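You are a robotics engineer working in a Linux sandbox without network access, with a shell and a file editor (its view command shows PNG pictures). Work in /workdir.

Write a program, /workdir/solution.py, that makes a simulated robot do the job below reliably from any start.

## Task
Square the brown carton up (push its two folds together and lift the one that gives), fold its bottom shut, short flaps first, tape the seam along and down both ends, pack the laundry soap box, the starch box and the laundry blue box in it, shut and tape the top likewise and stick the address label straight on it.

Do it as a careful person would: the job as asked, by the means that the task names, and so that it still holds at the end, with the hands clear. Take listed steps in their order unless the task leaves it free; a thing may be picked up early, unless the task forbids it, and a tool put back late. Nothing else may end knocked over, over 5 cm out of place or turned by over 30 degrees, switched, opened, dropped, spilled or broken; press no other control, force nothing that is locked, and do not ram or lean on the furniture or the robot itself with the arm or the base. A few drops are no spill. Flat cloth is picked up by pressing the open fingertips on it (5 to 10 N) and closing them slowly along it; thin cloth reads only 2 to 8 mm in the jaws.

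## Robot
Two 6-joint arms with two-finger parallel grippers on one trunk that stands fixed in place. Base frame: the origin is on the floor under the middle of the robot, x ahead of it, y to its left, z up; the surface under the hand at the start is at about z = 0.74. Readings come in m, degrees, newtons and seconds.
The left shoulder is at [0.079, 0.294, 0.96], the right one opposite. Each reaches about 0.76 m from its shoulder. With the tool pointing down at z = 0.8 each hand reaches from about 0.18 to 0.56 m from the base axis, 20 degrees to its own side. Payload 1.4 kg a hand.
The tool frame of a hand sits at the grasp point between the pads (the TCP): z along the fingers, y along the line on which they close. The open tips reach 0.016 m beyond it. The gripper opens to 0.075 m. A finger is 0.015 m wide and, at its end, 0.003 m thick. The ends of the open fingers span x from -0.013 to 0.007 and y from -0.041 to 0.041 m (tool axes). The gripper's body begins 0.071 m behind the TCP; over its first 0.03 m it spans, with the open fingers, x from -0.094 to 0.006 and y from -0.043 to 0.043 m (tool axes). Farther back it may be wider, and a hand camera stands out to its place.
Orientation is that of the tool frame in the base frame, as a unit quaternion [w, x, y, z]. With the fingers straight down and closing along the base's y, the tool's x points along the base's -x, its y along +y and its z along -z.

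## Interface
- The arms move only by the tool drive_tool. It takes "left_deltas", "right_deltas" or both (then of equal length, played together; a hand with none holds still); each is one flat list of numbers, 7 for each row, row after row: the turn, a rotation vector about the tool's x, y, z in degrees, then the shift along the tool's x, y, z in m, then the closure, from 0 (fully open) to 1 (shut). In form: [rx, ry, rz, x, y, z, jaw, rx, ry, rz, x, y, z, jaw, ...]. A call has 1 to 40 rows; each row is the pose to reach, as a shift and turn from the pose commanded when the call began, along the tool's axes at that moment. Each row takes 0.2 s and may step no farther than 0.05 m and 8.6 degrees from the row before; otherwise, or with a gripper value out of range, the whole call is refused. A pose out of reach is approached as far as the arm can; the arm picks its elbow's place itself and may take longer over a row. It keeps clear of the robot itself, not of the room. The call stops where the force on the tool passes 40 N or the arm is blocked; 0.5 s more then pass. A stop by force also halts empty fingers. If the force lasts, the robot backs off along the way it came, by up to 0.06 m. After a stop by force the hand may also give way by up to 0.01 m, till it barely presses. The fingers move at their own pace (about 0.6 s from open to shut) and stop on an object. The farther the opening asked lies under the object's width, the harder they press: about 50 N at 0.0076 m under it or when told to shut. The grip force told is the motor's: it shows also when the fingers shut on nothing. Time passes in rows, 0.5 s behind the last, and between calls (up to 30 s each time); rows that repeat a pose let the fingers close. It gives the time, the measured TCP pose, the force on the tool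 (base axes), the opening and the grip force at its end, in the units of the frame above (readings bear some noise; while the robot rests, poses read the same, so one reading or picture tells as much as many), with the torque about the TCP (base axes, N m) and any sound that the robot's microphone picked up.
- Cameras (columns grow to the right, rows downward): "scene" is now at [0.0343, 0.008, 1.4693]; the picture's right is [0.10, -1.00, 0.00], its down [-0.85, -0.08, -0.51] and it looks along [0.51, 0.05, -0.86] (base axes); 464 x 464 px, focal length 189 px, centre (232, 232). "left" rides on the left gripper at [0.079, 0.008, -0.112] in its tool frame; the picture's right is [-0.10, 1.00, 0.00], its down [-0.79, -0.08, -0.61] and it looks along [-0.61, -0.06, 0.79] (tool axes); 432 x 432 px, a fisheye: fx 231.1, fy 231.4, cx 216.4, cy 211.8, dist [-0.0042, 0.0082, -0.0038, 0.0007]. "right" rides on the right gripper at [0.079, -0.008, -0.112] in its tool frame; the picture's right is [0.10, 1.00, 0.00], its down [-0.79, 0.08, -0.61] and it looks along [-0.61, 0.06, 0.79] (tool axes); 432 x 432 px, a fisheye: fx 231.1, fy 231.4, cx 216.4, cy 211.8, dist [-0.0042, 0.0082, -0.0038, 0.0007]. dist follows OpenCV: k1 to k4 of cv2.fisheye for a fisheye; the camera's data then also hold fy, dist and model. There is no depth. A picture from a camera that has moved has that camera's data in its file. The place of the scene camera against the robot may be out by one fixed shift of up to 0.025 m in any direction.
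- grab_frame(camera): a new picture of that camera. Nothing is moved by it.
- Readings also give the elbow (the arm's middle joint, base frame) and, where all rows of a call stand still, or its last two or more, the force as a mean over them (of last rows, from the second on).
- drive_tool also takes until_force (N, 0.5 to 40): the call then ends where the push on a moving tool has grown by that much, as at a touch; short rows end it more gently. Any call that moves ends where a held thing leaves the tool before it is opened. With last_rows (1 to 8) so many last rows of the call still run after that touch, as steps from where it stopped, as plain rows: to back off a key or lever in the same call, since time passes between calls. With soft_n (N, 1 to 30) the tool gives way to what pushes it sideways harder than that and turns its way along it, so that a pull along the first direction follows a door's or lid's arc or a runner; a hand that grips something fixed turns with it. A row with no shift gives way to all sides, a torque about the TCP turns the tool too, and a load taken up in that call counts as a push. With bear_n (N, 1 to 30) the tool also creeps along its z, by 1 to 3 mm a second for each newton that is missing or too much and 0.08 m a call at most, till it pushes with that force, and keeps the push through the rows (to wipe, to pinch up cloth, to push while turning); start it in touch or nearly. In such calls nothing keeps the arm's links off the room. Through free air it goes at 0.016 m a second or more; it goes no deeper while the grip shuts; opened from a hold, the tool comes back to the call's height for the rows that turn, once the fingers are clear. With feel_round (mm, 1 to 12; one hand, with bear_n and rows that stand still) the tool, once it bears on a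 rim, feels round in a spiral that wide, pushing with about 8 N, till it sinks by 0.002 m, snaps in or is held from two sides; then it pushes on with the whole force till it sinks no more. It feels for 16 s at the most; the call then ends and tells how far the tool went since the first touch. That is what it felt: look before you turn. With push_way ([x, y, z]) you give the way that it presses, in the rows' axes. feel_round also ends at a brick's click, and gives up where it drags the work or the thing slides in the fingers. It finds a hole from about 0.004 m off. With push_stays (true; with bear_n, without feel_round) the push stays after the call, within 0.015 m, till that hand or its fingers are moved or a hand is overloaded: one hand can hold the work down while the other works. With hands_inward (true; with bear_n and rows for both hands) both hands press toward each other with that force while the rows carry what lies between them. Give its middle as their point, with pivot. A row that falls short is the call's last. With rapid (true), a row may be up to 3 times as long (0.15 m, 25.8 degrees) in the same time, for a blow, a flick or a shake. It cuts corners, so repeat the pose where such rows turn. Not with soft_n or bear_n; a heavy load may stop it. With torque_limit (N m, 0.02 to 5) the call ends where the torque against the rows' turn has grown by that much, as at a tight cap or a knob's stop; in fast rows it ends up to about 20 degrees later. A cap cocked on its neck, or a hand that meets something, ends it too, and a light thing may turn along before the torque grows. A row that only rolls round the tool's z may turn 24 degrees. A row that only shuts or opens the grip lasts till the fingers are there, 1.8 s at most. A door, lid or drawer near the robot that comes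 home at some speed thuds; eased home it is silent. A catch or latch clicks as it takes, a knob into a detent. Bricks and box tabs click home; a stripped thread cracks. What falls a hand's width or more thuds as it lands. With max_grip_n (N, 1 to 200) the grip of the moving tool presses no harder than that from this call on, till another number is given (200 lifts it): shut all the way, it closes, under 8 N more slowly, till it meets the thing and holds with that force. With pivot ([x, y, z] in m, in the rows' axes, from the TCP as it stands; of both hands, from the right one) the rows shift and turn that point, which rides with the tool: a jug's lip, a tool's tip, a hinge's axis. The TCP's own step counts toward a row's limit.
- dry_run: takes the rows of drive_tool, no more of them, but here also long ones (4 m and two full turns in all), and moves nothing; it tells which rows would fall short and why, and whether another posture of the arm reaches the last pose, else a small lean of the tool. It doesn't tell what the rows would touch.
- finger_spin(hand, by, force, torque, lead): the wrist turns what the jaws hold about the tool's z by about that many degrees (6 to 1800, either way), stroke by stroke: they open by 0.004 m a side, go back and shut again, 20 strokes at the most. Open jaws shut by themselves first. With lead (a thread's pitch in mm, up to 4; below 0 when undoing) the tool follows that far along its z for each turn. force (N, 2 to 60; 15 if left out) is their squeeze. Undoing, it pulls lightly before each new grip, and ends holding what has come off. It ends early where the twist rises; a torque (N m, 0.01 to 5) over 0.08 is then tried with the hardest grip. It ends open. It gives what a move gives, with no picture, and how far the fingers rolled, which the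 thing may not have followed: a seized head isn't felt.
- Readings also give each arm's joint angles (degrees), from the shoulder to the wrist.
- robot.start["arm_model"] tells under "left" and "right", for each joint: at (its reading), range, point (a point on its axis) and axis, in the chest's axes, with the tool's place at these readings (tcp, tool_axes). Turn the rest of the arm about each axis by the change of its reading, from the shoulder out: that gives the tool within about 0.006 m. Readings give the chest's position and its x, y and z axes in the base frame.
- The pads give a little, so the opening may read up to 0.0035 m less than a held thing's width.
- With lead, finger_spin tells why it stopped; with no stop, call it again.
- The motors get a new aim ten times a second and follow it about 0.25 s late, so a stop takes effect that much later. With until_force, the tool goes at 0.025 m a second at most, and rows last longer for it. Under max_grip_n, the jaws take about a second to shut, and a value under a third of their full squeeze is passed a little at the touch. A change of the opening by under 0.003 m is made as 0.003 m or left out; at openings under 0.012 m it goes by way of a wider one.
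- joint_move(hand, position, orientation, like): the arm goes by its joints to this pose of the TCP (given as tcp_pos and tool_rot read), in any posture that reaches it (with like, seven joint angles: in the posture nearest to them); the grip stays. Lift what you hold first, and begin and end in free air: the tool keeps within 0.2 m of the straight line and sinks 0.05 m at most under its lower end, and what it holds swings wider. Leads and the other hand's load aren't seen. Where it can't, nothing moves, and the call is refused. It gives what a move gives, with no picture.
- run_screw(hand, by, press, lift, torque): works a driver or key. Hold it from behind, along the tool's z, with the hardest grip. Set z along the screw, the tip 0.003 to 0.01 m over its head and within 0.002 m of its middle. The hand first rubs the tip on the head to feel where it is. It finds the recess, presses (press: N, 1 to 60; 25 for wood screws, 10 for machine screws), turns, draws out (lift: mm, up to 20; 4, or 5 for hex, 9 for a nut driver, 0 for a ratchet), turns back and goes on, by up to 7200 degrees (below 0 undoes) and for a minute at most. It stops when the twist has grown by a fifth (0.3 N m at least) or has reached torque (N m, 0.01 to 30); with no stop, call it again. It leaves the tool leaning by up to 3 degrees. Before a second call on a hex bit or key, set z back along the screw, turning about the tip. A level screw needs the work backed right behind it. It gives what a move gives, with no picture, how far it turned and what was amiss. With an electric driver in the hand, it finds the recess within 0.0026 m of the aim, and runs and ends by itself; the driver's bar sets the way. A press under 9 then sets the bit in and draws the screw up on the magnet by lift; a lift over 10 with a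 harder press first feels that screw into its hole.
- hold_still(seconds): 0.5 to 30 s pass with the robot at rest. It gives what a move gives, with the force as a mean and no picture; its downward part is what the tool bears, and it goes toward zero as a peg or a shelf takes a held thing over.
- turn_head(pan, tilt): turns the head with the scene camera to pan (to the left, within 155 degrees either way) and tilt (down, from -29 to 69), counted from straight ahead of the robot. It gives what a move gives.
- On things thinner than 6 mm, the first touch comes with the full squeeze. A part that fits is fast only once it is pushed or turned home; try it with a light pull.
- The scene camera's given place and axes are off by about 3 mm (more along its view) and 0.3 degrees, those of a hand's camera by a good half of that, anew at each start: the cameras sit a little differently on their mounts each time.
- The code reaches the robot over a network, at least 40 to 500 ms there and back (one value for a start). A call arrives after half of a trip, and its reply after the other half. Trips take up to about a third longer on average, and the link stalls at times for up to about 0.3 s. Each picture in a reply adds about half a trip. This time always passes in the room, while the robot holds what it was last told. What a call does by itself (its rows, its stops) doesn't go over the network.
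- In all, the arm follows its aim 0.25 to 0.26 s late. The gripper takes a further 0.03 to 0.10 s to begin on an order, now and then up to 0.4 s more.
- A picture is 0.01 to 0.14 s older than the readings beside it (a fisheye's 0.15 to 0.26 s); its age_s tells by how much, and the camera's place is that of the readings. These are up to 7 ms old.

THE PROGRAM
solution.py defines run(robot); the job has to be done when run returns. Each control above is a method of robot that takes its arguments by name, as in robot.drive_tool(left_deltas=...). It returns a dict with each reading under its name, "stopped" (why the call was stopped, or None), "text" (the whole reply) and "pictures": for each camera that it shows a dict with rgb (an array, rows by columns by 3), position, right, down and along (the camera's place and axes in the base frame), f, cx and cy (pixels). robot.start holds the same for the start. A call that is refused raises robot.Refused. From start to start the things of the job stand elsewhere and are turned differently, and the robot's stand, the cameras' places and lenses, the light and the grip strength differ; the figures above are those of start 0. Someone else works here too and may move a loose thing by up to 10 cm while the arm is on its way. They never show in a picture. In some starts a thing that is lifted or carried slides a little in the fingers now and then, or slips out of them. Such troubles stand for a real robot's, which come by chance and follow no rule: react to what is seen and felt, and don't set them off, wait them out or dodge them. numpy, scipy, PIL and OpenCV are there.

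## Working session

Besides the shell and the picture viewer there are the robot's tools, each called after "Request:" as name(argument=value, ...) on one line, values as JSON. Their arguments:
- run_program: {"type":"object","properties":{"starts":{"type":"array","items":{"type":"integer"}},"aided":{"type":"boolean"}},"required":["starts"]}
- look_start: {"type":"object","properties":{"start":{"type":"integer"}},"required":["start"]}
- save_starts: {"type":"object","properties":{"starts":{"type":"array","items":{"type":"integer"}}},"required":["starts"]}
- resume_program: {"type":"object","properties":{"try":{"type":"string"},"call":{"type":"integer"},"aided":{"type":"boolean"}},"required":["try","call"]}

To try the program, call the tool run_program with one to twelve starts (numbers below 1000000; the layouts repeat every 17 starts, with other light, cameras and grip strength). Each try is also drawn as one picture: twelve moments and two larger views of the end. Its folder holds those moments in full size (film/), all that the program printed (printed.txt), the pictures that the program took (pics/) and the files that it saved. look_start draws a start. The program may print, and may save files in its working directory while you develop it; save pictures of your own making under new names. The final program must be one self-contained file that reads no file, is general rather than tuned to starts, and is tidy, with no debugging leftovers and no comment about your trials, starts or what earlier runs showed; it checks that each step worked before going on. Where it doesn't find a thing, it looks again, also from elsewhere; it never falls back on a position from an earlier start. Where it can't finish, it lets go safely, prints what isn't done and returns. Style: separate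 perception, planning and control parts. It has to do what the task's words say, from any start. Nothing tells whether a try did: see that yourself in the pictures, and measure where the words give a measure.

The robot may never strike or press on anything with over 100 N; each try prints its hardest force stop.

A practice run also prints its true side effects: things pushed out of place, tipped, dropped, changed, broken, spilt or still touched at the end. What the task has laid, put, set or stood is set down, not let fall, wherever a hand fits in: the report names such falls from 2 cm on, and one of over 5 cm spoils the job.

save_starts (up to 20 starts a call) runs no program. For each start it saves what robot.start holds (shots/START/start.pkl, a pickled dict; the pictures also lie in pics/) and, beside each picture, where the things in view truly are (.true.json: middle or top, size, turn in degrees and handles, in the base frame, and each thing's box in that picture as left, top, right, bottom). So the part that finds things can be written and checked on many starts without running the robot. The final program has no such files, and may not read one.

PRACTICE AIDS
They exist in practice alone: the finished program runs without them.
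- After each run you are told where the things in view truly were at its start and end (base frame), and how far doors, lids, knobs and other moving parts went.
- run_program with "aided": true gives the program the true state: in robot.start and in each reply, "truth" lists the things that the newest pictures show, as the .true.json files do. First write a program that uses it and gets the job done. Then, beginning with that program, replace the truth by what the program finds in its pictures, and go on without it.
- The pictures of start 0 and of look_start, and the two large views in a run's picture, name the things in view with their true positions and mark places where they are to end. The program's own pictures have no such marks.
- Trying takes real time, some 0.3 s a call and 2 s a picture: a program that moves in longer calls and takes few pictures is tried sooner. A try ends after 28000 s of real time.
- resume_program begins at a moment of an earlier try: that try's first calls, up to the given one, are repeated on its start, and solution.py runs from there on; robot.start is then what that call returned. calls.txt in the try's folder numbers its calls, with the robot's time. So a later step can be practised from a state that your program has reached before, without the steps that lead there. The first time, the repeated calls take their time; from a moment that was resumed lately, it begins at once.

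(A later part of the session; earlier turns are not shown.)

```bash
cd /workdir; cat lib/45_scene.py lib/54_places.py
```

```text
RESTING = vec(1, 1, 0, 0, 0, 600)   # how a thing on the table can stray, for each metre of doubt
GRIPPED = vec(0.003, 0.004, 0.002, 1.5, 4, 3)   # how a thing can sit in a hand, in the tool's axes


class Scene:
    """All that is known of the room, kept up to date from pictures."""

    def __init__(self, start):
        self.arms = self.left, self.right = Arm("left"), Arm("right")
        self.mount = Mount()
        self.carton, self.gun, self.feeder, self.leaflet = Carton(), TapeGun(), label_feeder(), leaflet()
        self.boxes = [Packet("laundry soap box", (0.085, 0.048, 0.030), GREEN), Packet("starch box", (0.075, 0.046, 0.036), RED),
                      Packet("laundry blue box", (0.060, 0.042, 0.034), BLUE)]
        self.marks = {self.leaflet: WHITE, self.gun: ORANGE, self.carton: BROWN, self.feeder: WHITE,
                      **{box: box.colour for box in self.boxes}}
        self.table = None
        self.guesses = {}   # for each thing the ways and poses in which the last search took it to lie, the likeliest first
        self.belief = Belief([self.mount, *self.arms, *self.marks])
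        for unknown in (self.mount, *self.arms):
            self.belief.renew(unknown, unknown.SPREAD)
        self.read(start)
        self.lens = {arm: arm.reading.inv() * View(start["pictures"][arm.name]).given for arm in self.arms}
        self.tints = {camera: table_tints(tints_of(picture["rgb"])) for camera, picture in start["pictures"].items()}
        self.seen_from = {arm: arm.reading for arm in self.arms}

    def read(self, reply):
        for arm in self.arms:
            turn = Rotation.from_quat(np.roll(reply[arm.name + "_tool_rot"], -1)).as_matrix()
            arm.reading, arm.opening = Pose(reply[arm.name + "_tcp_pos"], turn), reply[arm.name + "_opening"]
            arm.force = norm(reply[arm.name + "_force"])

    def things(self):
        return [thing for thing in self.marks if thing.found]

    def held_by(self, arm):
        return [thing for thing in self.marks if thing.holder is arm]

    def put(self, thing, pose, doubt):
        thing.put(pose)
        thing.found, thing.rest = True, pose
        self.belief.renew(thing, RESTING * doubt + vec(0, 0, 0.0005, 0.1, 0.1, 0))

    def lay(self, thing, way, pose):
        thing.lying(way)
        self.put(thing, pose, 0.012)
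        if thing is self.carton:
            self.expect(SQUARE, thing.square, 0.5 if thing.taped else min(thing.square / 4, 9))

    def hold(self, thing, arm):
        thing.rest, thing.home = thing.pose, thing.home or thing.pose
        tipping = np.degrees(np.arcsin(arm.pose.y[2]))
        thing.put(thing.pose.turned(rot(cross(arm.pose.y, Z), tipping * (abs(tipping) > 8)), arm.pose.p), arm)
        self.belief.renew(thing, GRIPPED)

    def empty_feeder(self):
        self.feeder.own_parts, self.marks[self.feeder] = self.feeder.own_parts[:1], DARK

    def expect(self, slot, angle, doubt):
        """Tells what an angle of the carton should now be."""
        self.carton.values[slot] = angle
        self.belief.renew(self.carton, [doubt], slot)

    def reshape(self, angle, doubt):
        """Tells that the carton is now opened by that angle, with its middle where it was."""
        carton, middle = self.carton, self.carton.middle()
        self.expect(SQUARE, angle, doubt)
        self.put(carton, carton.pose.shifted(middle - carton.middle()), 0.003)

    def bodies(self):
        return np.vstack([arm.body() for arm in self.arms])

    def camera(self, view, arm):
        return arm.pose * self.lens[arm] if arm else self.mount.true(view.given)

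    def learn(self, view, arm, things):
        return self.belief.update(view, arm or self.mount, partial(self.camera, view, arm), things, self.bodies)

    def absorb(self, view, arm=None):
        """Learns from a view of the scene camera or of an arm's camera, but not from things that are not where they should be.

        Returns for each thing how much of its rim is in view and the share of it that was found.
        """
        if arm:
            arm.reading = view.given * self.lens[arm].inv()
        for moved in (other for other in self.arms if other is arm or self.held_by(other)):
            shift, turn = moved.reading.gap(self.seen_from[moved])
            self.seen_from[moved] = moved.reading
            self.belief.loosen(moved, moved.DRIFT * min(1.5, 0.4 + shift / 0.15 + turn / 40))
        before, seen = self.belief.snapshot(), self.learn(view, arm, self.things())
        strays = {thing for thing, (count, share) in seen.items() if count >= 15 and share < 0.3}
        if strays:
            self.belief.restore(before)
            if len(strays) < len(seen):
                seen.update(self.learn(view, arm, [thing for thing in seen if thing not in strays]))
        return defaultdict(lambda: (0, 0.0), seen)

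    def pick(self, view, arm, thing, guesses):
        """Acts on that one of the guesses about a thing which a view bears out best."""
        def support(guess):
            before = self.belief.snapshot()
            guess()
            count, _ = self.learn(view, arm, self.things())[thing]
            self.belief.restore(before)
            if count == 0:
                return -math.inf
            own = view.outline.owner == view.outline.things.index(thing)
            return np.sum(view.matched[own] - 0.5)

        max(guesses, key=support)()
        self.learn(view, arm, self.things())

    def imagine(self, pose, angles, square=90):
        """The same scene with the carton at `pose`, and with its flaps {(end, wall): angle} folded."""
        scene, carton = copy.copy(self), Carton()
        carton.put(pose)
        carton.found, carton.values[SQUARE] = True, square
        for flap, angle in angles.items():
            carton.values[carton.slot(*flap)] = angle
        scene.carton, scene.marks = carton, {carton if thing is self.carton else thing: colour for thing, colour in self.marks.items()}
        return scene

    def discover(self, view, arm, wanted, fallen):
        """Searches a view for the table and the wanted things, which may have fallen; returns those that it doesn't show."""
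        view.pose = self.camera(view, arm)
        self.table = self.table or find_table(view)
        if self.table is None:
            return wanted
        pixels = np.moveaxis(np.mgrid[:view.rgb.shape[0]:4, :view.rgb.shape[1]:4][::-1], 0, -1) + 1.5
        behind = view.hidden(view.on_level(pixels, TABLE_Z).reshape(-1, 3), self.bodies()).reshape(pixels.shape[:2])
        behind = np.kron(behind, np.ones((4, 4), bool))[:view.rgb.shape[0], :view.rgb.shape[1]]
        for thing in wanted:
            thing.found = False
        for thing in (thing for thing in self.marks if thing in wanted):
            taken = paint(view, [block for other in self.things() for block in other.blocks() if thing is not self.carton]) >= 0
            covered, finds = behind | ndimage.binary_dilation(taken, iterations=2), []
            for way in range(thing.WAYS if fallen else 1):
                thing.put(thing.lying(way))
                score, pose = search(view, thing, self.marks[thing], self.table, covered)
                finds += [(score * 0.99 ** way, way, pose)] if pose else []
            self.guesses[thing] = [find[1:] for find in sorted(finds, key=lambda find: -find[0])[:6]]
            if finds:
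                self.lay(thing, *self.guesses[thing][0])
        seen = self.absorb(view, arm)
        for thing in wanted:
            thing.found = thing.found and seen[thing][1] > (0.3 if fallen else 0.42)
        return [thing for thing in wanted if not thing.found]

    def reconsider(self, view, arm, thing):
        """Makes out from a close view how a thing lies that has been searched for, and how the carton is folded."""
        if self.guesses[thing]:
            self.pick(view, arm, thing, [partial(self.lay, thing, *guess) for guess in self.guesses[thing]])
        else:
            self.belief.loosen(thing, RESTING * 0.008)
            self.absorb(view, arm)
        end = self.carton.upper_end()
        if thing is self.carton and end and end not in thing.taped:
            for wall in LONG_WALLS + SHORT_WALLS:
                under = wall in SHORT_WALLS and max(thing.angle(end, other) for other in LONG_WALLS) > 25
                self.pick(view, arm, thing, [partial(self.expect, thing.slot(end, wall), angle, 9) for angle in (80, 60, 40, 20, 0)[:1 if under else None]])
        return self.absorb(view, arm)[thing]

    def note_contents(self, view, arm):
        """Notes which boxes a view into the open carton shows inside of it."""
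        self.absorb(view, arm)
        corners = Block(self.carton.pose, (LENGTH, WIDTH, HEIGHT)).corners()
        mouth = np.zeros(view.rgb.shape[:2], np.uint8)
        cv2.fillConvexPoly(mouth, cv2.convexHull(np.int32(view.project(corners[CORNERS[:, 2] > 0]))), 1)
        pixel_area = (norm(view.pose.p - self.carton.pose.p) / view.focal[0]) ** 2
        for box in self.boxes:
            area = np.sum((view.shares[box.colour] > 0.5) * mouth) * pixel_area
            SPY.say('inside', box.name, round(area * 1e6))  # DEV
            if area > 0.00015 and not box.found:
                box.packed = True


# ============================================================================
# Planning: where to work
# ============================================================================

WORK_PLACE, WORK_HEADING = vec(0.41, -0.15), -52
ELBOW_ROOM = 0.18   # no box is to lie nearer to the place of work


def plan_gun_move(scene, goal):
    """The grip, if possible with the camera on the handle's side, by which the gun goes to one of the ranked poses `goal`."""
    def build(goal, tilt, turn, lean):
        grip = handle_grip(turn + 180, 180 - tilt) if scene.gun.way == scene.gun.OVERTURNED else handle_grip(turn, tilt)
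        return (leaning(grip, lean), goal), [pose.backed(back) for pose in (scene.gun.pose * leaning(grip, lean), goal * grip) for back in (0, 0.07)]

    room = Room.of(scene, scene.right, (scene.gun, scene.table, scene.left))
    return need(choose(scene.right, build, room, hand=OPEN_HAND, goal=sorted(goal, key=lambda item: item[0])[:40], turn=ranked(6.0, 0, 180),
                       tilt=ranked(0.5, 15, 25, 5, 35, -5, 45, -15), lean=around(0, 14, 2, 8.0)), "move the tape gun")


def gun_rests(scene):
    """Ranked poses, clear of the work, from which the gun can be taken with the taping grip."""
    room, rests = Room.of(scene, None, (scene.gun, scene.table)), []
    for x, y, yaw in product(np.arange(0.26, 0.58, 0.04), np.arange(-0.74, -0.44, 0.04), range(-180, 180, 15)):
        rest = Pose((x, y, TABLE_Z + scene.gun.height), rot(Z, yaw))
        margin = scene.right.margin(rest * TAPING_GRIP, (rest * TAPING_GRIP).backed(0.07))
        if margin > 5 and table_margin(scene, scene.gun.hull(rest)[1].corners()) > 0.04:
            balls = cover(scene.gun.hull(rest))
            apart = np.linalg.norm(balls[:, :2] - WORK_PLACE, axis=1).min()
            cost = 14 * lack(margin, 15) + 20 * lack(room.gap(balls), 0.09) + 20 * lack(apart - 0.25, 0.1)
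            cost += 20 * max(0, norm(rest.p[:2] - scene.right.mount[:2]) - 0.42)
            rests.append((cost + 5 * norm(rest.p - scene.gun.pose.p) + abs(wrap(yaw - yaw_of(scene.gun.pose.x))) / 100, rest))
    return rests


Flip = namedtuple("Flip", "start grip high new_grip goal")


def plan_gun_flip(scene):
    """The overturned gun is taken at `start` and lifted high, where it swings down in the loosened fingers; then it is laid on its plate."""
    gun, right = scene.gun, scene.right
    room, table, rests = Room.of(scene, right, (gun, scene.table, scene.left)), Room([scene.table]), gun_rests(scene)

    def lifting(grip, start, inward):
        tool = start * grip
        high = Pose(vec(*(tool.p + inward * unit(right.mount - tool.p))[:2], TABLE_Z + 0.265), rot(start.y, 12) @ tool.R)
        return (start, grip, high), [tool, tool.backed(0.07), high]

    def laying(grip, goal):
        return (grip, goal), [(goal * grip).backed(back) for back in (0, 0.07)]

    starts, flips = [(0, gun.pose)] + [(cost + 12, rest * Pose(R=rot(Y, -4) @ rot(X, 180))) for cost, rest in rests], []
    for turn in (0, 180):
        up = choose(right, partial(lifting, handle_grip(turn, 135, -0.09)), room, table, OPEN_HAND, start=starts, inward=ranked(1.0, 0, 0.05, 0.1))
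        down = choose(right, partial(laying, handle_grip(turn, 45, -0.09)), room, table, OPEN_HAND, goal=rests)
        if up.plan and down.plan:
            flips.append(Choice(up.cost + down.cost, right, Flip(*up.plan, *down.plan), None))
    return need(min(flips, key=lambda flip: flip.cost, default=NO_CHOICE), "turn the tape gun over")


def plan_gun_tipping(scene):
    """A fingertip pushes the gun that stands on an edge over on to its plate. The plan is the hand's way."""
    gun, best = scene.gun, POOR_CHOICE

    def build(azimuth, tilt):
        way = [tool_at(gun.pose(ROLL + back * Z) + up * Z, pointing(azimuth, tilt), TIP) for back, up in ((0.06, 0.1), (0.06, 0.035), (-0.04, 0.04))]
        return way, way

    for arm in scene.arms:
        best = choose(arm, build, Room.of(scene, arm, (gun, *scene.arms)), best=best, azimuth=around(yaw_of(-gun.pose.z), 30, 6, 0.5),
                      tilt=ranked(0.7, 12, 24, 0, 36, 48))
    return need(best, "tip the tape gun over")


def work_costs(scene, pose, end):
    """The costs of all that is done to that end of the carton at `pose`, one after the other."""
    done = {(BOTTOM, wall): 90 for wall in range(4) if end == TOP}
    opened = scene.imagine(pose, done)
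    half_shut = scene.imagine(pose, {**done, **{(end, wall): 85 for wall in SHORT_WALLS}})
    shut = scene.imagine(pose, {**done, **{(end, wall): 90 for wall in range(4)}})
    yield 14 * lack(scene.right.margin(*(gun_at(seam_of(shut.carton, end), *key) * TAPING_GRIP for key in GUN_KEYS)), 15)
    yield plan_pincer(shut, end).cost
    yield plan_anchor(shut, end).cost
    yield sum(choice.cost for choice in plan_long_flaps(half_shut, end))
    for wall in SHORT_WALLS:
        yield plan_stroke(opened, end, wall).cost
    if end == BOTTOM:
        yield sum(choice.cost for choice in plan_squeeze(shut)[1])
        return
    yield plan_label(shut).cost
    for box in scene.boxes:
        yield plan_packing(opened, box, None).cost


def plan_work_place(scene, end, plan_getting_there):
    """The choice that `plan_getting_there` gives for the pose at which the work on that end goes best."""
    room, places = Room.of(scene, None, (scene.carton, scene.table)), []
    for dx, dy, turn in product(np.arange(-0.06, 0.09, 0.02), np.arange(-0.12, 0.07, 0.03), (0, 4, -4, 8, -8)):
        pose = standing(WORK_PLACE + (dx, dy), WORK_HEADING + turn, end)
        base = Block(Pose((*pose.p[:2], TABLE_Z + 0.03), pose.R), (LENGTH, WIDTH, 0))
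        cost = 25 * lack(room.gap(cover([base])), 0.06) + 12 * lack(table_margin(scene, base.corners()) + 0.04, 0.06)
        places.append((cost + 20 * math.hypot(dx, dy) + abs(turn) / 4, pose))
    best = POOR_CHOICE
    for count, (cost, pose) in enumerate(sorted(places, key=lambda place: place[0])):
        if best.cost < max(cost, (24 if end == BOTTOM else 44) + count):
            break
        try:
            for part in work_costs(scene, pose, end):
                cost += part
                if cost > best.cost:
                    break
            else:
                choice = plan_getting_there(scene, end, pose)
                best = min(best, choice._replace(cost=cost + choice.cost), key=lambda choice: choice.cost)
        except Failed:
            continue
    return need(best, "bring the carton to a place of work")
```

```bash
cd /workdir; cat lib/50_planning.py lib/60_control.py
```

```text
# ============================================================================
# Planning: free ways, and the choice among ways to do a thing
# ============================================================================

class Failed(Exception):
    """A step has gone wrong; `thing` is what is then in doubt."""

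    def __init__(self, why, thing=None):
        super().__init__(why)
        self.thing = thing


TRUNK = [Block(Pose((0, 0, 0.7)), (0.335, 0.86, 0.325)), Block(Pose((-0.05, 0, 1.0)), (0.09, 0.09, 1.2))]
SHOULDERS = np.array([(0.06, 0.3 * side, z, radius) for side in (1, -1) for z, radius in ((0.88, 0.06), (0.93, 0.062), (0.985, 0.068))])
UNSEEN = Block(Pose((0.6, 0, 0.7)), (0.9, 2, 0.28))   # kept clear of until the table has been looked at
ARM_SWELL = 1.2   # the robot keeps its arms apart as if they were that much thicker
TIPS = 8   # so many of a hand's balls belong to its fingertips
CAMERA = 5   # and so many of the last to its camera
SHUT_HAND, OPEN_HAND = hand_balls(0), hand_balls(FULL_OPENING)


class Room:
    """Blocks and balls to keep clear of."""

    def __init__(self, blocks, balls=None):
        self.solids, self.balls = Solids(blocks), balls
        self.swell = np.where(np.arange(len(balls)) < len(SHOULDERS), 1.0, ARM_SWELL) if balls is not None else None

    @classmethod
    def of(cls, scene, arm, without=(), balls=None):
        """All that stands in an arm's way, the other arm included unless `balls` stand for it."""
        things = [thing for thing in scene.things() if thing not in without and (arm is None or thing.holder is not arm)]
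        body = (arm or scene.right).base * Pose(-(arm or scene.right).mount)
        blocks = [block.moved(body) for block in TRUNK] + [block for thing in things for block in thing.hull()]
        blocks += [scene.table or UNSEEN] * (scene.table not in without)
        others = [other.body() for other in scene.arms if arm not in (other, None) and other not in without]
        return cls(blocks, np.vstack([carried(body, SHOULDERS), *(others if balls is None else [balls])]))

    def gap(self, balls):
        gap = self.solids.gap(balls)
        if self.balls is None:
            return gap
        return min(gap, float((cdist(balls[:, :3], self.balls[:, :3]) - (balls[:, 3:] + self.balls[:, 3]) * self.swell).min()))


def joint_line(a, b, step=4.0):
    return np.linspace(a, b, 2 + int(np.abs(b - a).max() / step))


def find_way(starts, goals, gap_at):
    """Postures from starts[0] to goals[0] between which the arm keeps well clear, or as clear as at the ends; or None.

    The further starts and goals are postures near them that are worth trying on the way.
    """
    ends = [(end, gap_at(end)) for end in (starts[0], goals[0])]

    def clear(a, b):
        line = joint_line(a, b, 3.0)
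        line = [*line[np.argsort(np.abs(np.linspace(-1, 1, len(line))))], *joint_line(*line[:2], 0.5)[1:-1], *joint_line(*line[-2:], 0.5)[1:-1]]
        return all(gap_at(joints) >= min([wanted] + [gap - 0.002 + wanted / 30 * np.abs(joints - end).max() for end, gap in ends]) for joints in line)

    def shortened(way):
        if len(way) < 3:
            return way
        reach = next((index for index in range(len(way) - 1, 1, -1) if clear(way[0], way[index])), 1)
        return way[:1] + shortened(way[reach:])

    random = np.random.default_rng(0)
    low, high = np.maximum(np.minimum(starts[0], goals[0]) - 40, JOINT_LOW + 7), np.minimum(np.maximum(starts[0], goals[0]) + 40, JOINT_HIGH - 7)
    for wanted in (0.03, 0.018, 0.009):
        trees = [[[end]] + [[end, via] for via in vias if clear(end, via)] for end, *vias in (starts, goals)]
        for out, back in sorted(product(*trees), key=lambda pair: len(pair[0]) + len(pair[1])):
            if clear(out[-1], back[-1]):
                return out + back[::-1]
        for attempt in range(250):
            own, other = trees[attempt % 2], trees[1 - attempt % 2]
            branch = own[random.integers(len(own))]
            toward = (other[0][0] - branch[-1]) * random.uniform(0, 0.6) * random.integers(2)
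            via = np.clip(branch[-1] + toward + random.normal(vec(0, -10, -8, 0, 0, 0), min(8 + attempt / 5, 30)) * random.uniform(0.3, 1), low, high)
            if not clear(branch[-1], via):
                continue
            own.append(branch + [via])
            for rest in (other[0], min(other, key=lambda way: np.abs(way[-1] - via).max())):
                if clear(via, rest[-1]):
                    way = own[-1] + rest[::-1]
                    return shortened(way[::-1] if attempt % 2 else way)
    return None


def escapes(arm, pose):
    """Postures in which the hand has drawn back or risen from a pose."""
    solved = [arm.solve(arm.eased(away)) for away in (pose.backed(0.06), *(pose.shifted(up * Z) for up in (0.06, 0.13, 0.2)))]
    return [joints for joints, margin in solved if margin > 0]


Choice = namedtuple("Choice", "cost arm plan values")
NO_CHOICE, POOR_CHOICE = Choice(45.0, None, None, None), Choice(90.0, None, None, None)


def lack(have, wanted):
    return (1 - min(have, wanted) / wanted) ** 2


def ranked(cost, *values):
    """Values with a cost that grows by `cost` for each step away from the first."""
    return [(cost * abs((value - values[0]) / (values[1] - values[0])), value) for value in values]


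def around(middle, step, count, cost):
    return ranked(cost, middle, *(middle + side * step * i for i in range(1, count + 1) for side in (1, -1)))


def choose(arm, build, room, near=None, hand=SHUT_HAND, best=NO_CHOICE, **ranges):
    """The best plan that `build` makes from the ranked values, judged by the reach and the clearance of its key poses.

    `build` returns a plan and its key poses. `near` is what the fingertips may touch and the rest of the hand may come close to.
    """
    options = [(sum(cost for cost, _ in option), [value for _, value in option]) for option in product(*ranges.values())]
    for cost, values in sorted(options, key=lambda option: option[0]):
        if cost >= best.cost:
            break
        values = dict(zip(ranges, values))
        plan, poses = build(**values)
        if plan is None:
            continue
        postures, margin = [], 99.0
        for pose in poses:
            joints, own_margin = arm.solve(pose)
            postures.append(joints)
            margin = min(margin, own_margin)
            if margin < 0:
                break
        cost += 14 * lack(margin, 15) + sum(25 * lack(np.abs(postures - barred).max(axis=1).min(), 20) for barred in arm.barred)
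        if margin < 0 or cost >= best.cost:
            continue
        bodies = [arm.balls(joints, hand) for joints in postures]
        cost += 25 * lack(room.gap(np.vstack(bodies)), 0.025)
        if near and cost < best.cost:
            cost += 15 * lack(near.gap(np.vstack([body[TIPS:] for body in bodies])), 0.012)
        if cost < best.cost:
            best = Choice(cost, arm, plan, values)
    return best


def need(choice, what):
    if choice.plan is None:
        raise Failed(f"no hand can {what}")
    return choice


def body_at(arm, poses, hand=SHUT_HAND):
    return np.vstack([arm.balls(arm.solve(pose)[0], hand) for pose in poses])


# ============================================================================
# Control
# ============================================================================

ROW_TIME, MAX_ROWS = 0.2, 40
FULL_GRIP = 200
MAX_SAG = 21.5   # degrees by which a hand may be held back before the robot takes the arm to be blocked
MAX_TRIM, MAX_LAG = vec(0.8, 1.2, 1.2, 4, 3, 3), vec(1.2, 1.8, 1.8, 4, 3.5, 3.5)
Stop = namedtuple("Stop", "pose opening loads", defaults=(None, ()))


class Hands:
    """Takes the hands through true poses, allowing for their soft joints, and takes the pictures."""

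    def __init__(self, robot, scene):
        self.robot, self.scene = robot, scene
        self.aim = {arm: arm.reading for arm in scene.arms}   # the commanded pose
        self.jaw = {arm: arm.opening for arm in scene.arms}
        self.trim = {arm: np.zeros(6) for arm in scene.arms}   # by how much the joints come to rest short of the command
        self.give = {arm: np.zeros(6) for arm in scene.arms}   # the part of the command that bears loads
        self.heard = ""

    def call(self, name, **arguments):
        try:
            reply = getattr(self.robot, name)(**arguments)
        except self.robot.Refused as refusal:
            raise Failed(f"{name} was refused: {refusal}") from refusal
        if "left_tcp_pos" in reply:
            self.scene.read(reply)
        self.heard = " ".join(re.findall(r"heard: (.*)", reply["text"]))
        return reply

    def picture(self, arm=None):
        camera = arm.name if arm else "scene"
        return View(self.call("grab_frame", camera=camera)["pictures"][camera], self.scene.tints[camera])

    def look(self, arm=None):
        return self.scene.absorb(self.picture(arm), arm)

    def wait(self, seconds):
        self.call("hold_still", seconds=seconds)

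    def play(self, rows, **options):
        """Plays rows {arm: [(commanded pose, opening), ...]}, and keeps track of where the command has got to."""
        while any(rows.values()):
            deltas, count = {}, min(MAX_ROWS, *map(len, rows.values()))
            for arm, steps in rows.items():
                back = self.aim[arm].inv()
                table = [(*rotvec(back.R @ pose.R), *back(pose.p), np.clip(1 - opening / FULL_OPENING, 0, 1)) for pose, opening in steps[:count]]
                deltas[arm.name + "_deltas"] = np.round(table, 5).ravel().tolist()
            reply = self.call("drive_tool", **deltas, **options)
            shorts = re.findall(r"(left|right) hand out of reach.*?row (\d+).*?short by ([\d.]+) m and ([\d.]+) deg", reply["text"])
            count = min([count, *map(int, re.findall(r"stopped in row (\d+)", reply["text"])), *(int(short[1]) for short in shorts)])
            shorts = {name: vec(float(shift), float(turn)) for name, _, shift, turn in shorts}
            for arm, steps in rows.items():
                before, (asked, self.jaw[arm]) = steps[count - 2][0] if count > 1 else self.aim[arm], steps[count - 1]
                self.aim[arm] = asked.toward(before, min(1.0, np.max(shorts.get(arm.name, 0) / np.maximum(asked.gap(before), (1e-4, 1)))))
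            if reply["stopped"]:
                touched = "as much as was asked" in reply["stopped"]
                for arm in rows if touched else self.scene.arms:
                    self.aim[arm], self.trim[arm], self.give[arm] = arm.reading, np.zeros(6), np.zeros(6)
                if touched:
                    return
                dropped = [thing for arm in rows for thing in self.scene.held_by(arm) if "left the tool" in reply["text"]]
                for arm in rows:
                    arm.barred += [arm.joints] * (not dropped and f"{arm.name} hand" in reply["stopped"])
                raise Failed(f"a move was {reply['stopped']}", *dropped[:1])
            for arm in rows:
                if np.any(np.greater(shorts.get(arm.name, 0), (0.008, 4))):
                    arm.barred.append(arm.joints)
                    raise Failed(f"the {arm.name} hand could not get to where it was to go")
            rows = {arm: steps[count:] for arm, steps in rows.items()}

    def command(self, arm, stop):
        """The joints to command for a stop."""
        joints = arm.solve(arm.eased(stop.pose))[0]
        weights = [(thing.weight * Z, stop.pose(thing.local.p)) for thing in self.scene.held_by(arm)]
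        give = arm.give(joints, [*stop.loads, *weights])
        self.give[arm] = give * MAX_SAG / max(abs(give[1:4].sum()), MAX_SAG)
        return np.clip(joints + self.give[arm] + self.trim[arm], JOINT_LOW + 0.5, JOINT_HIGH - 0.5)

    def follow(self, paths, speed=0.08, spin=30.0, **options):
        """Moves hands together along {arm: [pose or Stop, ...]}, in straight pieces."""
        rows = {arm: [(self.aim[arm], self.jaw[arm])] for arm in paths}
        for stops in zip(*paths.values()):
            stops = {arm: stop if isinstance(stop, Stop) else Stop(stop) for arm, stop in zip(paths, stops)}
            goals = {arm: arm.reading_at(self.command(arm, stop)) for arm, stop in stops.items()}
            shift, turn = np.max([rows[arm][-1][0].gap(goals[arm]) for arm in paths], axis=0)
            count = max(1, math.ceil(max(shift / speed, turn / spin) / ROW_TIME))
            for arm, stop in stops.items():
                pose, opening = rows[arm][-1]
                change = 0.0 if stop.opening is None else stop.opening - opening
                rows[arm] += [(pose.toward(goals[arm], t), opening + t * change) for t in np.arange(1, count + 1) / count]
        self.play({arm: steps[1:] + steps[-1:] for arm, steps in rows.items()}, **options)

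    def move(self, arm, *stops, **options):
        self.follow({arm: stops}, **options)

    def touch(self, arm, pose):
        """Creeps toward a pose till the hand meets something."""
        self.move(arm, pose, speed=0.006, until_force=8)

    def grip(self, arm, opening, force=FULL_GRIP):
        self.play({arm: [(self.aim[arm], opening)]}, max_grip_n=force)

    def lag(self, arm):
        """In free air: by how much the joints are short of the command."""
        return arm.joints_read(self.aim[arm]) - arm.joints - self.give[arm]

    def rest(self, arm):
        self.trim[arm] = np.clip(self.lag(arm), -MAX_TRIM, MAX_TRIM)

    def relax(self, arm):
        """Sets the command to where the arm is, so that it no longer presses."""
        self.aim[arm], self.trim[arm], self.give[arm] = arm.reading, np.zeros(6), np.zeros(6)
        with suppress(Failed):
            self.call("joint_move", hand=arm.name, position=arm.reading.p.tolist(), like=np.insert(arm.joints, 2, 0).tolist(),
                      orientation=np.roll(Rotation.from_matrix(arm.reading.R).as_quat(), 1).tolist())

    def anchor(self, arm):
        """In free air: if the arm lags more than its joints can trail, the command is not where it was thought to be, and is set anew."""
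        astray = np.any(np.abs(self.lag(arm)) > MAX_LAG)
        if astray:
            SPY.say('resync', arm.name, np.round(self.lag(arm), 1))  # DEV
            self.relax(arm)
        return astray

    def settle(self, poses, tolerance=0.0015):
        """In free air: brings the hands' fingertips to {arm: pose} exactly."""
        for _ in range(3):
            for arm in poses:
                if arm.force > 24:
                    self.relax(arm)
                    raise Failed(f"something is in the way of the {arm.name} hand")
                self.rest(arm)
            paths = {arm: [pose] for arm, pose in poses.items() if norm(arm.pose(TIP) - pose(TIP)) > tolerance}
            if not paths:
                return
            self.follow(paths)

    def travel(self, arm, pose, opening=None):
        """Takes a hand to a pose through free air."""
        self.anchor(arm)
        self.fly(arm, pose, opening)
        if self.anchor(arm):
            self.fly(arm, pose, opening)

    def fly(self, arm, pose, opening):
        opening = self.jaw[arm] if opening is None else opening
        loads = [carried(thing.local, thing.balls()) for thing in self.scene.held_by(arm)]
        hand = np.vstack([hand_balls(arm.opening), *(loads or [hand_balls(opening)])])
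        room = Room.of(self.scene, arm)
        goal, margin = arm.solve(arm.eased(pose))

        def gap_at(joints):
            return room.gap(arm.balls(joints, hand))

        way = margin > 0 and gap_at(goal) > -0.012 and find_way([arm.joints, *escapes(arm, arm.pose)], [goal, *escapes(arm, pose)], gap_at)
        if not way:
            raise Failed(f"the {arm.name} hand finds no clear way")
        postures = np.vstack([way[0], *(joint_line(a, b, 2.0)[1:] for a, b in zip(way, way[1:]))])
        postures += np.linspace(arm.joints_read(self.aim[arm]) - way[0], self.command(arm, Stop(pose)) - goal, len(postures))
        poses = [arm.reading_at(joints) for joints in postures]
        elapsed = np.cumsum([0] + [max(np.divide(a.gap(b), (0.16 if loads else 0.23, 40))) + 1e-6 for a, b in zip(poses, poses[1:])])
        progress = np.linspace(0, 1, 2 + int(elapsed[-1] / ROW_TIME))[1:]
        postures = np.column_stack([np.interp(progress * elapsed[-1], elapsed, column) for column in postures.T])
        rows = [(arm.reading_at(joints), self.jaw[arm] + t * (opening - self.jaw[arm])) for joints, t in zip(postures, progress)]
        self.play({arm: rows + rows[-1:]})
        self.rest(arm)
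```

```bash
cd /workdir; cat lib/30_things.py lib/99_dev.py
```

```text
# ============================================================================
# Shapes of the things
# ============================================================================

TABLE_Z = 0.74
BROWN, ORANGE, RED, GREEN, BLUE, WHITE, DARK, TABLETOP, STEEL = range(9)
CORNERS = np.array(list(product((-1.0, 1.0), repeat=3)))


class Block:
    """An oblong with its middle and axes at `pose`."""

    def __init__(self, pose, size, colour=DARK):
        self.pose, self.size, self.colour = pose, np.asarray(size, float), colour

    def corners(self):
        return self.pose(CORNERS * self.size / 2)

    def moved(self, pose):
        return Block(pose * self.pose, self.size, self.colour)


def cover(blocks):
    """Small balls all over the blocks."""
    grids = [block.pose(np.array(list(product(*(np.linspace(-side / 2, side / 2, 2 + int(side / 0.06)) if side > 0.005 else (0.0,)
                                                 for side in block.size))))) for block in blocks]
    return np.pad(np.vstack(grids), ((0, 0), (0, 1)), constant_values=0.002)


def disc(middle, radius, height, colour, count):
    side = 2 * radius * tan(90 / count)
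    return [Block(Pose(middle, rot(Z, 180 * i / count)), (2 * radius, side, height), colour) for i in range(count)]


class Solids:
    """Many blocks, for quick distances and rays."""

    def __init__(self, blocks):
        self.blocks = blocks
        self.p = np.array([block.pose.p for block in blocks])
        self.R = np.array([block.pose.R for block in blocks])
        self.half = np.array([block.size / 2 for block in blocks])

    def gap(self, balls):
        """Least distance between the blocks and the balls."""
        q = np.abs((balls[:, :3] - self.p[:, None]) @ self.R) - self.half[:, None]
        distance = np.sqrt((np.maximum(q, 0) ** 2).sum(axis=2)) + np.minimum(q.max(axis=2), 0)
        return float((distance - balls[:, 3]).min())

    def cast(self, origin, rays):
        """For each ray, the first block that it meets (or -1), how far off, and the normal of that face."""
        first, depth, normal = np.full(len(rays), -1), np.full(len(rays), 9.0), np.zeros((len(rays), 3))
        for index, (p, R, half) in enumerate(zip(self.p, self.R, self.half)):
            near = np.flatnonzero((rays @ (p - origin)) ** 2 > (p - origin) @ (p - origin) - half @ half)
            start, slope = (origin - p) @ R, 1 / (rays[near] @ R + 1e-12)
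            enter, leave = -start * slope - half * np.abs(slope), -start * slope + half * np.abs(slope)
            distance = enter.max(axis=1)
            hit = (distance > 0) & (distance < leave.min(axis=1)) & (distance < depth[near] - 1e-5)
            first[near[hit]], depth[near[hit]], normal[near[hit]] = index, distance[hit], R.T[enter[hit].argmax(axis=1)]
        return first, depth, normal


class Thing:
    """A thing on the table or in a hand. `values` is its shift and turn from where it was last put."""

    WAYS = 1   # in so many ways it can come to lie

    def __init__(self, name, parts, height, symmetry=180, hull=None, weight=0.0):
        self.name, self.own_parts, self.own_hull = name, parts, hull
        self.height, self.symmetry, self.weight = height, symmetry, weight
        self.values = np.zeros(6)
        self.found = False
        self.put(Pose((0, 0, TABLE_Z + height)))
        self.rest, self.home = self.pose, None   # where it last lay, and from where it was first taken

    def set(self, values):
        self.values = values

    def put(self, pose, holder=None):
        self.holder = holder
        self.anchor = Pose(pose.p)
        self.attitude = (holder.pose if holder else self.anchor).inv() * pose
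        self.set(np.r_[np.zeros(6), self.values[6:]])

    @property
    def local(self):
        return nudge(self.values) * self.attitude

    @property
    def pose(self):
        return (self.holder.pose if self.holder else self.anchor) * self.local

    def parts(self):
        return self.own_parts

    def blocks(self, pose=None):
        """The blocks whose edges show in pictures."""
        pose = pose or self.pose
        return [part.moved(pose) for part in self.parts()]

    def hull(self, pose=None):
        """The blocks that hold all of it."""
        pose = pose or self.pose
        return [part.moved(pose) for part in self.own_hull or self.parts()]

    def balls(self):
        return cover(self.hull(Pose()))

    def resting(self, place, R, lift=0.0):
        """Its pose with axes R whose lowest corner is `lift` over the table."""
        lowest = min(block.corners()[:, 2].min() for block in self.hull(Pose(R=R)))
        return Pose((*place[:2], TABLE_Z + lift - lowest), R)

    def lying(self, way):
        """Takes the thing to lie in one of its ways, and returns a pose for that."""
        return self.rest


class Packet(Thing):
    """A box of goods. Its z is up whichever face it lies on, and its x is along the longer side of that face."""

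    WAYS = 3

    def __init__(self, name, size, colour):
        super().__init__(name, None, size[2] / 2, weight=1.0)
        self.size, self.colour, self.packed = vec(*size), colour, False
        self.lying(0)

    def lying(self, way):
        size = np.r_[np.delete(self.size, 2 - way), self.size[2 - way]]
        band = Block(Pose(size[2] / 2 * Z), (0.97 * size[0], 0.36 * size[1], 0.0002), WHITE)
        self.own_hull, self.height = [Block(Pose(), size, self.colour)], size[2] / 2
        self.own_parts = self.own_hull + [band] * (way == 0)
        return self.resting(self.rest.p, np.eye(3))


HANDLE = Block(Pose((-0.0865, -0.018, 0)), (0.131, 0.02, 0.03), BLUE)
ROLL = vec(0.0385, 0.009, 0.0)
ROLLER = vec(0.141, -0.050, 0.0)
LABEL = Block(Pose((0, -0.026, 0.0378)), (0.076, 0.114, 0.0005), WHITE)
LABEL_AREA = LABEL.size[0] * LABEL.size[1]


class TapeGun(Thing):
    """Its x goes from the handle to the roller, and its z from the side plate, on which it should lie, along the roll's axis."""

    WAYS = 4
    UPRIGHT, OVERTURNED = 0, 1   # in the other ways it stands on an edge
    STANDS = ((0.029, 0, 0), (0.027, 4, 180), (0.048, 21, -90), (0.045, 6.6, 90))   # for each way its height, pitch and roll
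    PLATE = [Block(Pose((0.015, -0.008, -0.0275)), (0.11, 0.06, 0.003), STEEL),
             Block(Pose((0.087, -0.026, -0.0275), rot(Z, -32)), (0.085, 0.034, 0.003), STEEL)]

    def __init__(self):
        parts = [HANDLE, Block(Pose(ROLLER), (0.02, 0.02, 0.052)), *disc(ROLL, 0.0532, 0.05, ORANGE, 8), *disc(ROLL, 0.0364, 0.051, BLUE, 6)]
        hull = [HANDLE, Block(Pose((0.07, -0.035, 0)), (0.166, 0.054, 0.058)), *disc(ROLL, 0.054, 0.058, ORANGE, 4)]
        super().__init__("tape gun", parts, 0.029, 360, hull, 5.3)
        self.way = self.UPRIGHT

    def parts(self):
        return self.own_parts + self.PLATE * (self.way != self.UPRIGHT)

    def lying(self, way):
        self.way, (height, pitch, roll) = way, self.STANDS[way]
        return Pose((*self.rest.p[:2], TABLE_Z + height), rot(Y, -pitch) @ rot(X, roll))


def label_feeder():
    return Thing("label feeder", [Block(Pose((0, 0.004, -0.001)), (0.118, 0.107, 0.073)), LABEL], 0.0375, 360)


def leaflet():
    return Thing("leaflet", [Block(Pose(R=rot(X, -30)), (0.422, 0.001, 0.302), WHITE)], 0.135, 360)


LENGTH, WIDTH, HEIGHT = 0.200, 0.140, 0.096   # between the creases
CARD, FLAP = 0.004, 0.072
BOTTOM, TOP = -1, 1
LEFT, BACK, RIGHT, FRONT = range(4)
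SHORT_WALLS, LONG_WALLS = (LEFT, RIGHT), (BACK, FRONT)
FLAPS = list(product((BOTTOM, TOP), range(4)))
FLAT = 2   # the angle of the flat carton
SQUARE = 6   # index of the angle by which the carton is opened; the flaps' angles follow it


class Carton(Thing):
    """Its x goes to the left wall, y to the back wall and z to the top. Squared, and with a flap shut, the angle is 90."""

    ATTITUDES = (frame(-Z, X), frame(Z, X), frame(X, Y), frame(-X, Y), frame(X, Z), frame(-X, Z))
    OPENINGS = (FLAT, 22, 42, 62, 82)
    WAYS = len(OPENINGS) + len(ATTITUDES)

    def __init__(self):
        super().__init__("carton", None, WIDTH / 2 + CARD)
        self.values = np.r_[np.zeros(6), FLAT, np.zeros(len(FLAPS))]
        self.put(Pose(self.anchor.p, frame(X, Y)))
        self.rest, self.taped = self.pose, set()

    def lying(self, way):
        """The first ways keep its last attitude and differ in how far it is opened."""
        folded = self.values[SQUARE + 1:].max() > 40
        if way >= len(self.OPENINGS):
            self.values[SQUARE] = 89 if folded else 80
            return self.resting(self.rest.p, self.ATTITUDES[way - len(self.OPENINGS)])
        self.values[SQUARE] = 89 if folded else self.OPENINGS[way]
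        return self.resting(self.rest.p, self.rest.R)

    def upper_end(self):
        """The end that is up, or 0 if the carton lies on a side."""
        return round(self.pose.z[2])

    @property
    def square(self):
        return self.values[SQUARE]

    @staticmethod
    def slot(end, wall):
        return SQUARE + 1 + FLAPS.index((end, wall))

    def angle(self, end, wall):
        return self.values[self.slot(end, wall)]

    def wall(self, wall):
        """A wall's middle in the carton's frame, with x along it, y to the inside and z to the top; and its length."""
        long_side, short_side = LENGTH * X, WIDTH * heading(180 - self.square)
        along = (short_side, -long_side, -short_side, long_side)[wall]
        middle = ((long_side, short_side, -long_side, -short_side)[wall] + short_side - WIDTH * Y) / 2
        R = frame(Z, along)
        return Pose(middle - CARD / 2 * R[:, 1], R), norm(along)

    def middle(self):
        return self.pose((self.wall(FRONT)[0].p + self.wall(BACK)[0].p) / 2)

    def hinge(self, end, wall):
        """A flap's hinge in the carton's frame, with x along it, y to the inside and z the way that the open flap stands."""
        rise = HEIGHT / 2 - (CARD if wall in SHORT_WALLS else 0)
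        return self.wall(wall)[0] * Pose(end * rise * Z, np.diag([end, 1.0, end]))

    def flap(self, end, wall, angle):
        """The hinge's frame turned along with the flap."""
        return self.hinge(end, wall) * Pose(R=rot(X, -angle))

    def parts(self):
        """The four walls, then the flaps in the order of FLAPS."""
        walls = [self.wall(wall) for wall in range(4)]
        parts = [Block(pose, (length, CARD, HEIGHT - 2 * CARD * (wall in SHORT_WALLS)), BROWN) for wall, (pose, length) in enumerate(walls)]
        for end, wall in FLAPS:
            middle = self.flap(end, wall, self.angle(end, wall)) * Pose(FLAP / 2 * Z)
            parts.append(Block(middle, (walls[wall][1] - 0.006, CARD, FLAP), BROWN))
        return parts

    def blocks_but(self, end, *walls):
        """All blocks but those of some flaps."""
        left_out = [4 + FLAPS.index((end, wall)) for wall in walls]
        return [block for index, block in enumerate(self.blocks()) if index not in left_out]


# ---- development only ----
import pickle, time, os, io, base64, zlib, traceback
np.set_printoptions(precision=3, suppress=True, linewidth=200)
def freeze(o):
    class P(pickle.Pickler):
        def persistent_id(s, o):
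            if isinstance(o, Spy): return '@robot'
            if isinstance(o, type) and globals().get(o.__name__) is o and o.__module__ == Pose.__module__: return o.__name__
    b = io.BytesIO(); P(b, 2).dump(o); return zlib.compress(b.getvalue())
def thaw(b, robot=None):
    u = pickle.Unpickler(io.BytesIO(zlib.decompress(b))); u.persistent_load = lambda n: robot if n == '@robot' else globals()[n]
    return u.load()
def r_(v, k=0): return ' '.join(f'{x:.{k}f}' for x in np.ravel(v))
class Spy:
    def __init__(s, robot):
        s.r, s.start, s.Refused, s.n, s.job = robot, robot.start, robot.Refused, 0, None
        s.truth = {}; s.seen = {}; s.note(robot.start); s.f = open('log.txt', 'w'); s.t0 = time.time(); s.time = 0; s.was = ()
        for d in 'ks': os.makedirs(d, exist_ok=True)
    def note(s, rep):
        if rep.get('truth'): s.seen = {t['name']: t for t in rep['truth']}; s.truth.update(s.seen)
    def __getattr__(s, name):
        def call(**kw):
            s.n += 1; rep = getattr(s.r, name)(**kw); s.note(rep); s.time = rep.get('time_s', s.time)
            if name == 'grab_frame':
                c = kw['camera']; s.pic = dict(rep['pictures'][c]); s.camera = c; return rep
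            line = f"{s.n} t{s.time:.0f} {name[:5]} " + ' '.join(f"{k[0].upper()}{len(v) // 7}" if k.endswith('deltas') else f'{k}={v}' for k, v in kw.items())
            for h in ('left', 'right'):
                if h + '_deltas' in kw: line += f" {h[0].upper()}[{r_(rep[h + '_tcp_pos'], 3)} F {r_(rep[h + '_force'])} o{rep[h + '_opening'] * 1000:.1f}]"
            known = ('time_s', 'left_', 'right_', 'chest', 'head pan', 'left joints allow', 'right joints allow', 'taken', 'stops so far')
            extra = [l for l in rep.get('text', '').split('\n') if not l.startswith(known)]
            a = s.angles(); a, s.was = ' '.join(x for x in a.split('|') if x not in s.was), a.split('|')
            s.f.write(line + ' ' + a + (' !! ' + ' | '.join(extra) if extra else '') + '\n'); s.f.flush(); return rep
        return call
    def say(s, *a): s.f.write(f'{s.n} # ' + ' '.join(str(x) for x in a) + '\n'); s.f.flush()
    def roller(s, aim, scene, end, fix):
        if 'blue tape gun' not in s.truth: return
        T = s.truth; F = seam_of(scene.carton, end); G = scene.gun.pose; t, c = T['blue tape gun'], T['brown carton']
        def res(w):
            R = from_rotvec(w) @ G.R
            return np.r_[(R @ vec(-0.0928, -0.017, 0) - np.subtract(t['handles'][0], t['centre'])) * 1000, np.degrees(np.arccos(R[2, 2])) - t['tilt'], 0.15 * w]
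        from scipy.optimize import least_squares
        w = least_squares(res, np.zeros(3)).x; P = Pose(t['centre'], from_rotvec(w) @ G.R)
        W = scene.carton.pose * scene.carton.wall(FRONT)[0]; E = F.shifted(c['centre'] - W.p).turned(rot(Z, wrap(c['yaw'] - yaw_of(W.x), 180)), vec(*c['centre']))
        g = E.R.T @ P.R
        s.say('roll', r_(np.multiply(aim, (1000, 1000, 1))), '| bel', r_(F.inv()(G(ROLLER)) * 1000), '| true', r_(E.inv()(P(ROLLER)) * 1000), 'L', r_(np.degrees(np.arcsin(g[0, 0]))), 'ax', r_(np.degrees(g[::2, 2])), '| fix', r_(fix * 1000),
              'grip', r_(rotvec(scene.gun.local.R @ TAPING_GRIP.R)))
    def angles(s):
        T = s.truth
        if 'brown carton' not in T: return ''
        g = lambda n: f"{T[n]['now']:.0f}" if n in T else '?'
        fl = lambda e: ','.join(g(f'brown carton {w} {e} flap') for w in ('left', 'back', 'right', 'front')); t = T['brown carton']
        return f"sq{g('brown carton left wall')}|B{fl('bottom')}|T{fl('top')}|@{r_(t['centre'], 3)} y{t['yaw']:.0f} t{t['tilt']:.0f}".replace('-0,', '0,').replace(',-0', ',0')
def spy_on(S):
    absorb, play = Scene.absorb, Hands.play
    def absorbing(scene, view, arm=None):
        pickle.dump(dict(S.pic, truth=list(S.seen.values()), scene=freeze(scene)), open(f'k/{S.n:03d}_{S.camera}.pkl', 'wb'))
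        t = time.time(); seen = absorb(scene, view, arm); out = []
        for th, (n, share) in seen.items():
            T = S.seen.get({'tape gun': 'blue tape gun', 'carton': 'brown carton'}.get(th.name, th.name)); p = th.pose * th.wall(FRONT)[0] if th is scene.carton else th.pose
            if n >= 10 and (share < 0.5 or th.holder or th is scene.carton or np.linalg.norm(p.p - view.pose.p) < 0.26): out.append(f"{th.name.split()[-1 if 'box' not in th.name else -2]} {n}/{share:.2f}" + (f" [{r_((p.p - T['centre']) * 1000)}]" if T else ''))
        S.f.write(f"{S.n} look {S.camera} {' '.join(out)} A {r_(scene.carton.values[6:]).replace('-0', '0')}\n")
        im = cv2.resize(np.uint8(view.rgb), None, fx=1.5, fy=1.5, interpolation=cv2.INTER_CUBIC); o = getattr(view, 'outline', None)
        if o is not None:
            for p, m, b in zip(view.project(o.points([t.blocks() for t in o.things])), view.matched, o.border):
                cv2.circle(im, tuple(int(v * 16) for v in (p + 0.5) * 1.5 - 0.5), 14, ((0, 255, 255) if b else (255, 255, 0)) if m > 0.5 else (255, 0, 0) if b else (255, 0, 255), -1, cv2.LINE_AA, 4)
        cv2.imwrite(f'k/{S.n:03d}.jpg', im[..., ::-1]); return seen
    def playing(hands, rows, **options):
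        before = {arm: arm.joints for arm in rows}; play(hands, rows, **options)
        for arm, steps in rows.items():
            J = [arm.joints_read(p) for p, _ in steps[-6:]]
            open('lag.txt', 'a').write(f"{S.n} {arm.side} {r_(arm.joints, 2)} {r_(J[-1] - arm.joints, 2)} {r_(J[-1] - J[0], 2)} {r_(hands.give[arm], 2)}\n")
    Scene.absorb, Hands.play = absorbing, playing
    for name in [n for n in globals() if n.startswith('plan_')]:
        def told(*a, f=globals()[name], name=name, **k):
            top = not S.busy; S.busy = True; t = time.time()
            try: r = f(*a, **k)
            finally: S.busy = not top
            cs = [r] if isinstance(r, Choice) else [c for x in r for c in (x if isinstance(x, list) else [x]) if isinstance(c, Choice)]
            if top and name == 'plan_work_place': S.say('goal', r.plan.goal.p, round(yaw_of(r.plan.goal.x)))
            if top: S.say(name, *[f"{c.arm and c.arm.name} c{c.cost:.1f} " + ' '.join(f'{k}={v:.3g}' for k, v in (c.values or {}).items() if np.isscalar(v)) for c in cs], f'({time.time() - t:.0f}s)')
            return r
        globals()[name] = told
def run(robot):
    S = Spy(robot); S.busy = False; first = 0; st = robot.start
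    if SAVED and st['time_s'] > 1:
        off = lambda s: abs(s[3] - st['time_s']) / 1000 + sum(norm(a.reading.p - st[a.name + '_tcp_pos']) for a in s[2].scene.arms)
        best = min(((*thaw(base64.b64decode(b), S), t) for t, b in SAVED), key=off); S.n, first, job, _ = best; S.say('state off', round(off(best), 4))
    else: job = Job(S)
    spy_on(S); globals()['SPY'] = S
    if 'experiment' in globals():
        try: return experiment(job)
        except Exception as e: return S.say('FAILED', repr(e), traceback.format_exc())
    for index, (name, step) in list(enumerate(job.steps()))[first:LAST + 1]:
        open(f's/{index}', 'wb').write(freeze((S.n, index, job))); open('s/index', 'a').write(f'{index} {S.n} {S.time:.1f}\n')
        S.say('=====', index, name, f'real {time.time() - S.t0:.0f}')
        globals()['MAX_ROWS'] = 3 if index in FINE else 40
        try: job.attempt(step) if RETRY else step()
        except Exception as e:
            S.say('FAILED', repr(e), traceback.format_exc() if not isinstance(e, Failed) else ''); print('FAILED', index, name, e)
            for c in ('scene', 'left', 'right'): cv2.imwrite(f'k/end_{c}.jpg', np.asarray(S.grab_frame(camera=c)['pictures'][c]['rgb'])[..., ::-1])
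            return
    open(f's/{index + 1}', 'wb').write(freeze((S.n, index + 1, job))); open('s/index', 'a').write(f'{index + 1} {S.n} {S.time:.1f}\n')
    S.say('===== end', f'real {time.time() - S.t0:.0f}'); print('done', index)
```

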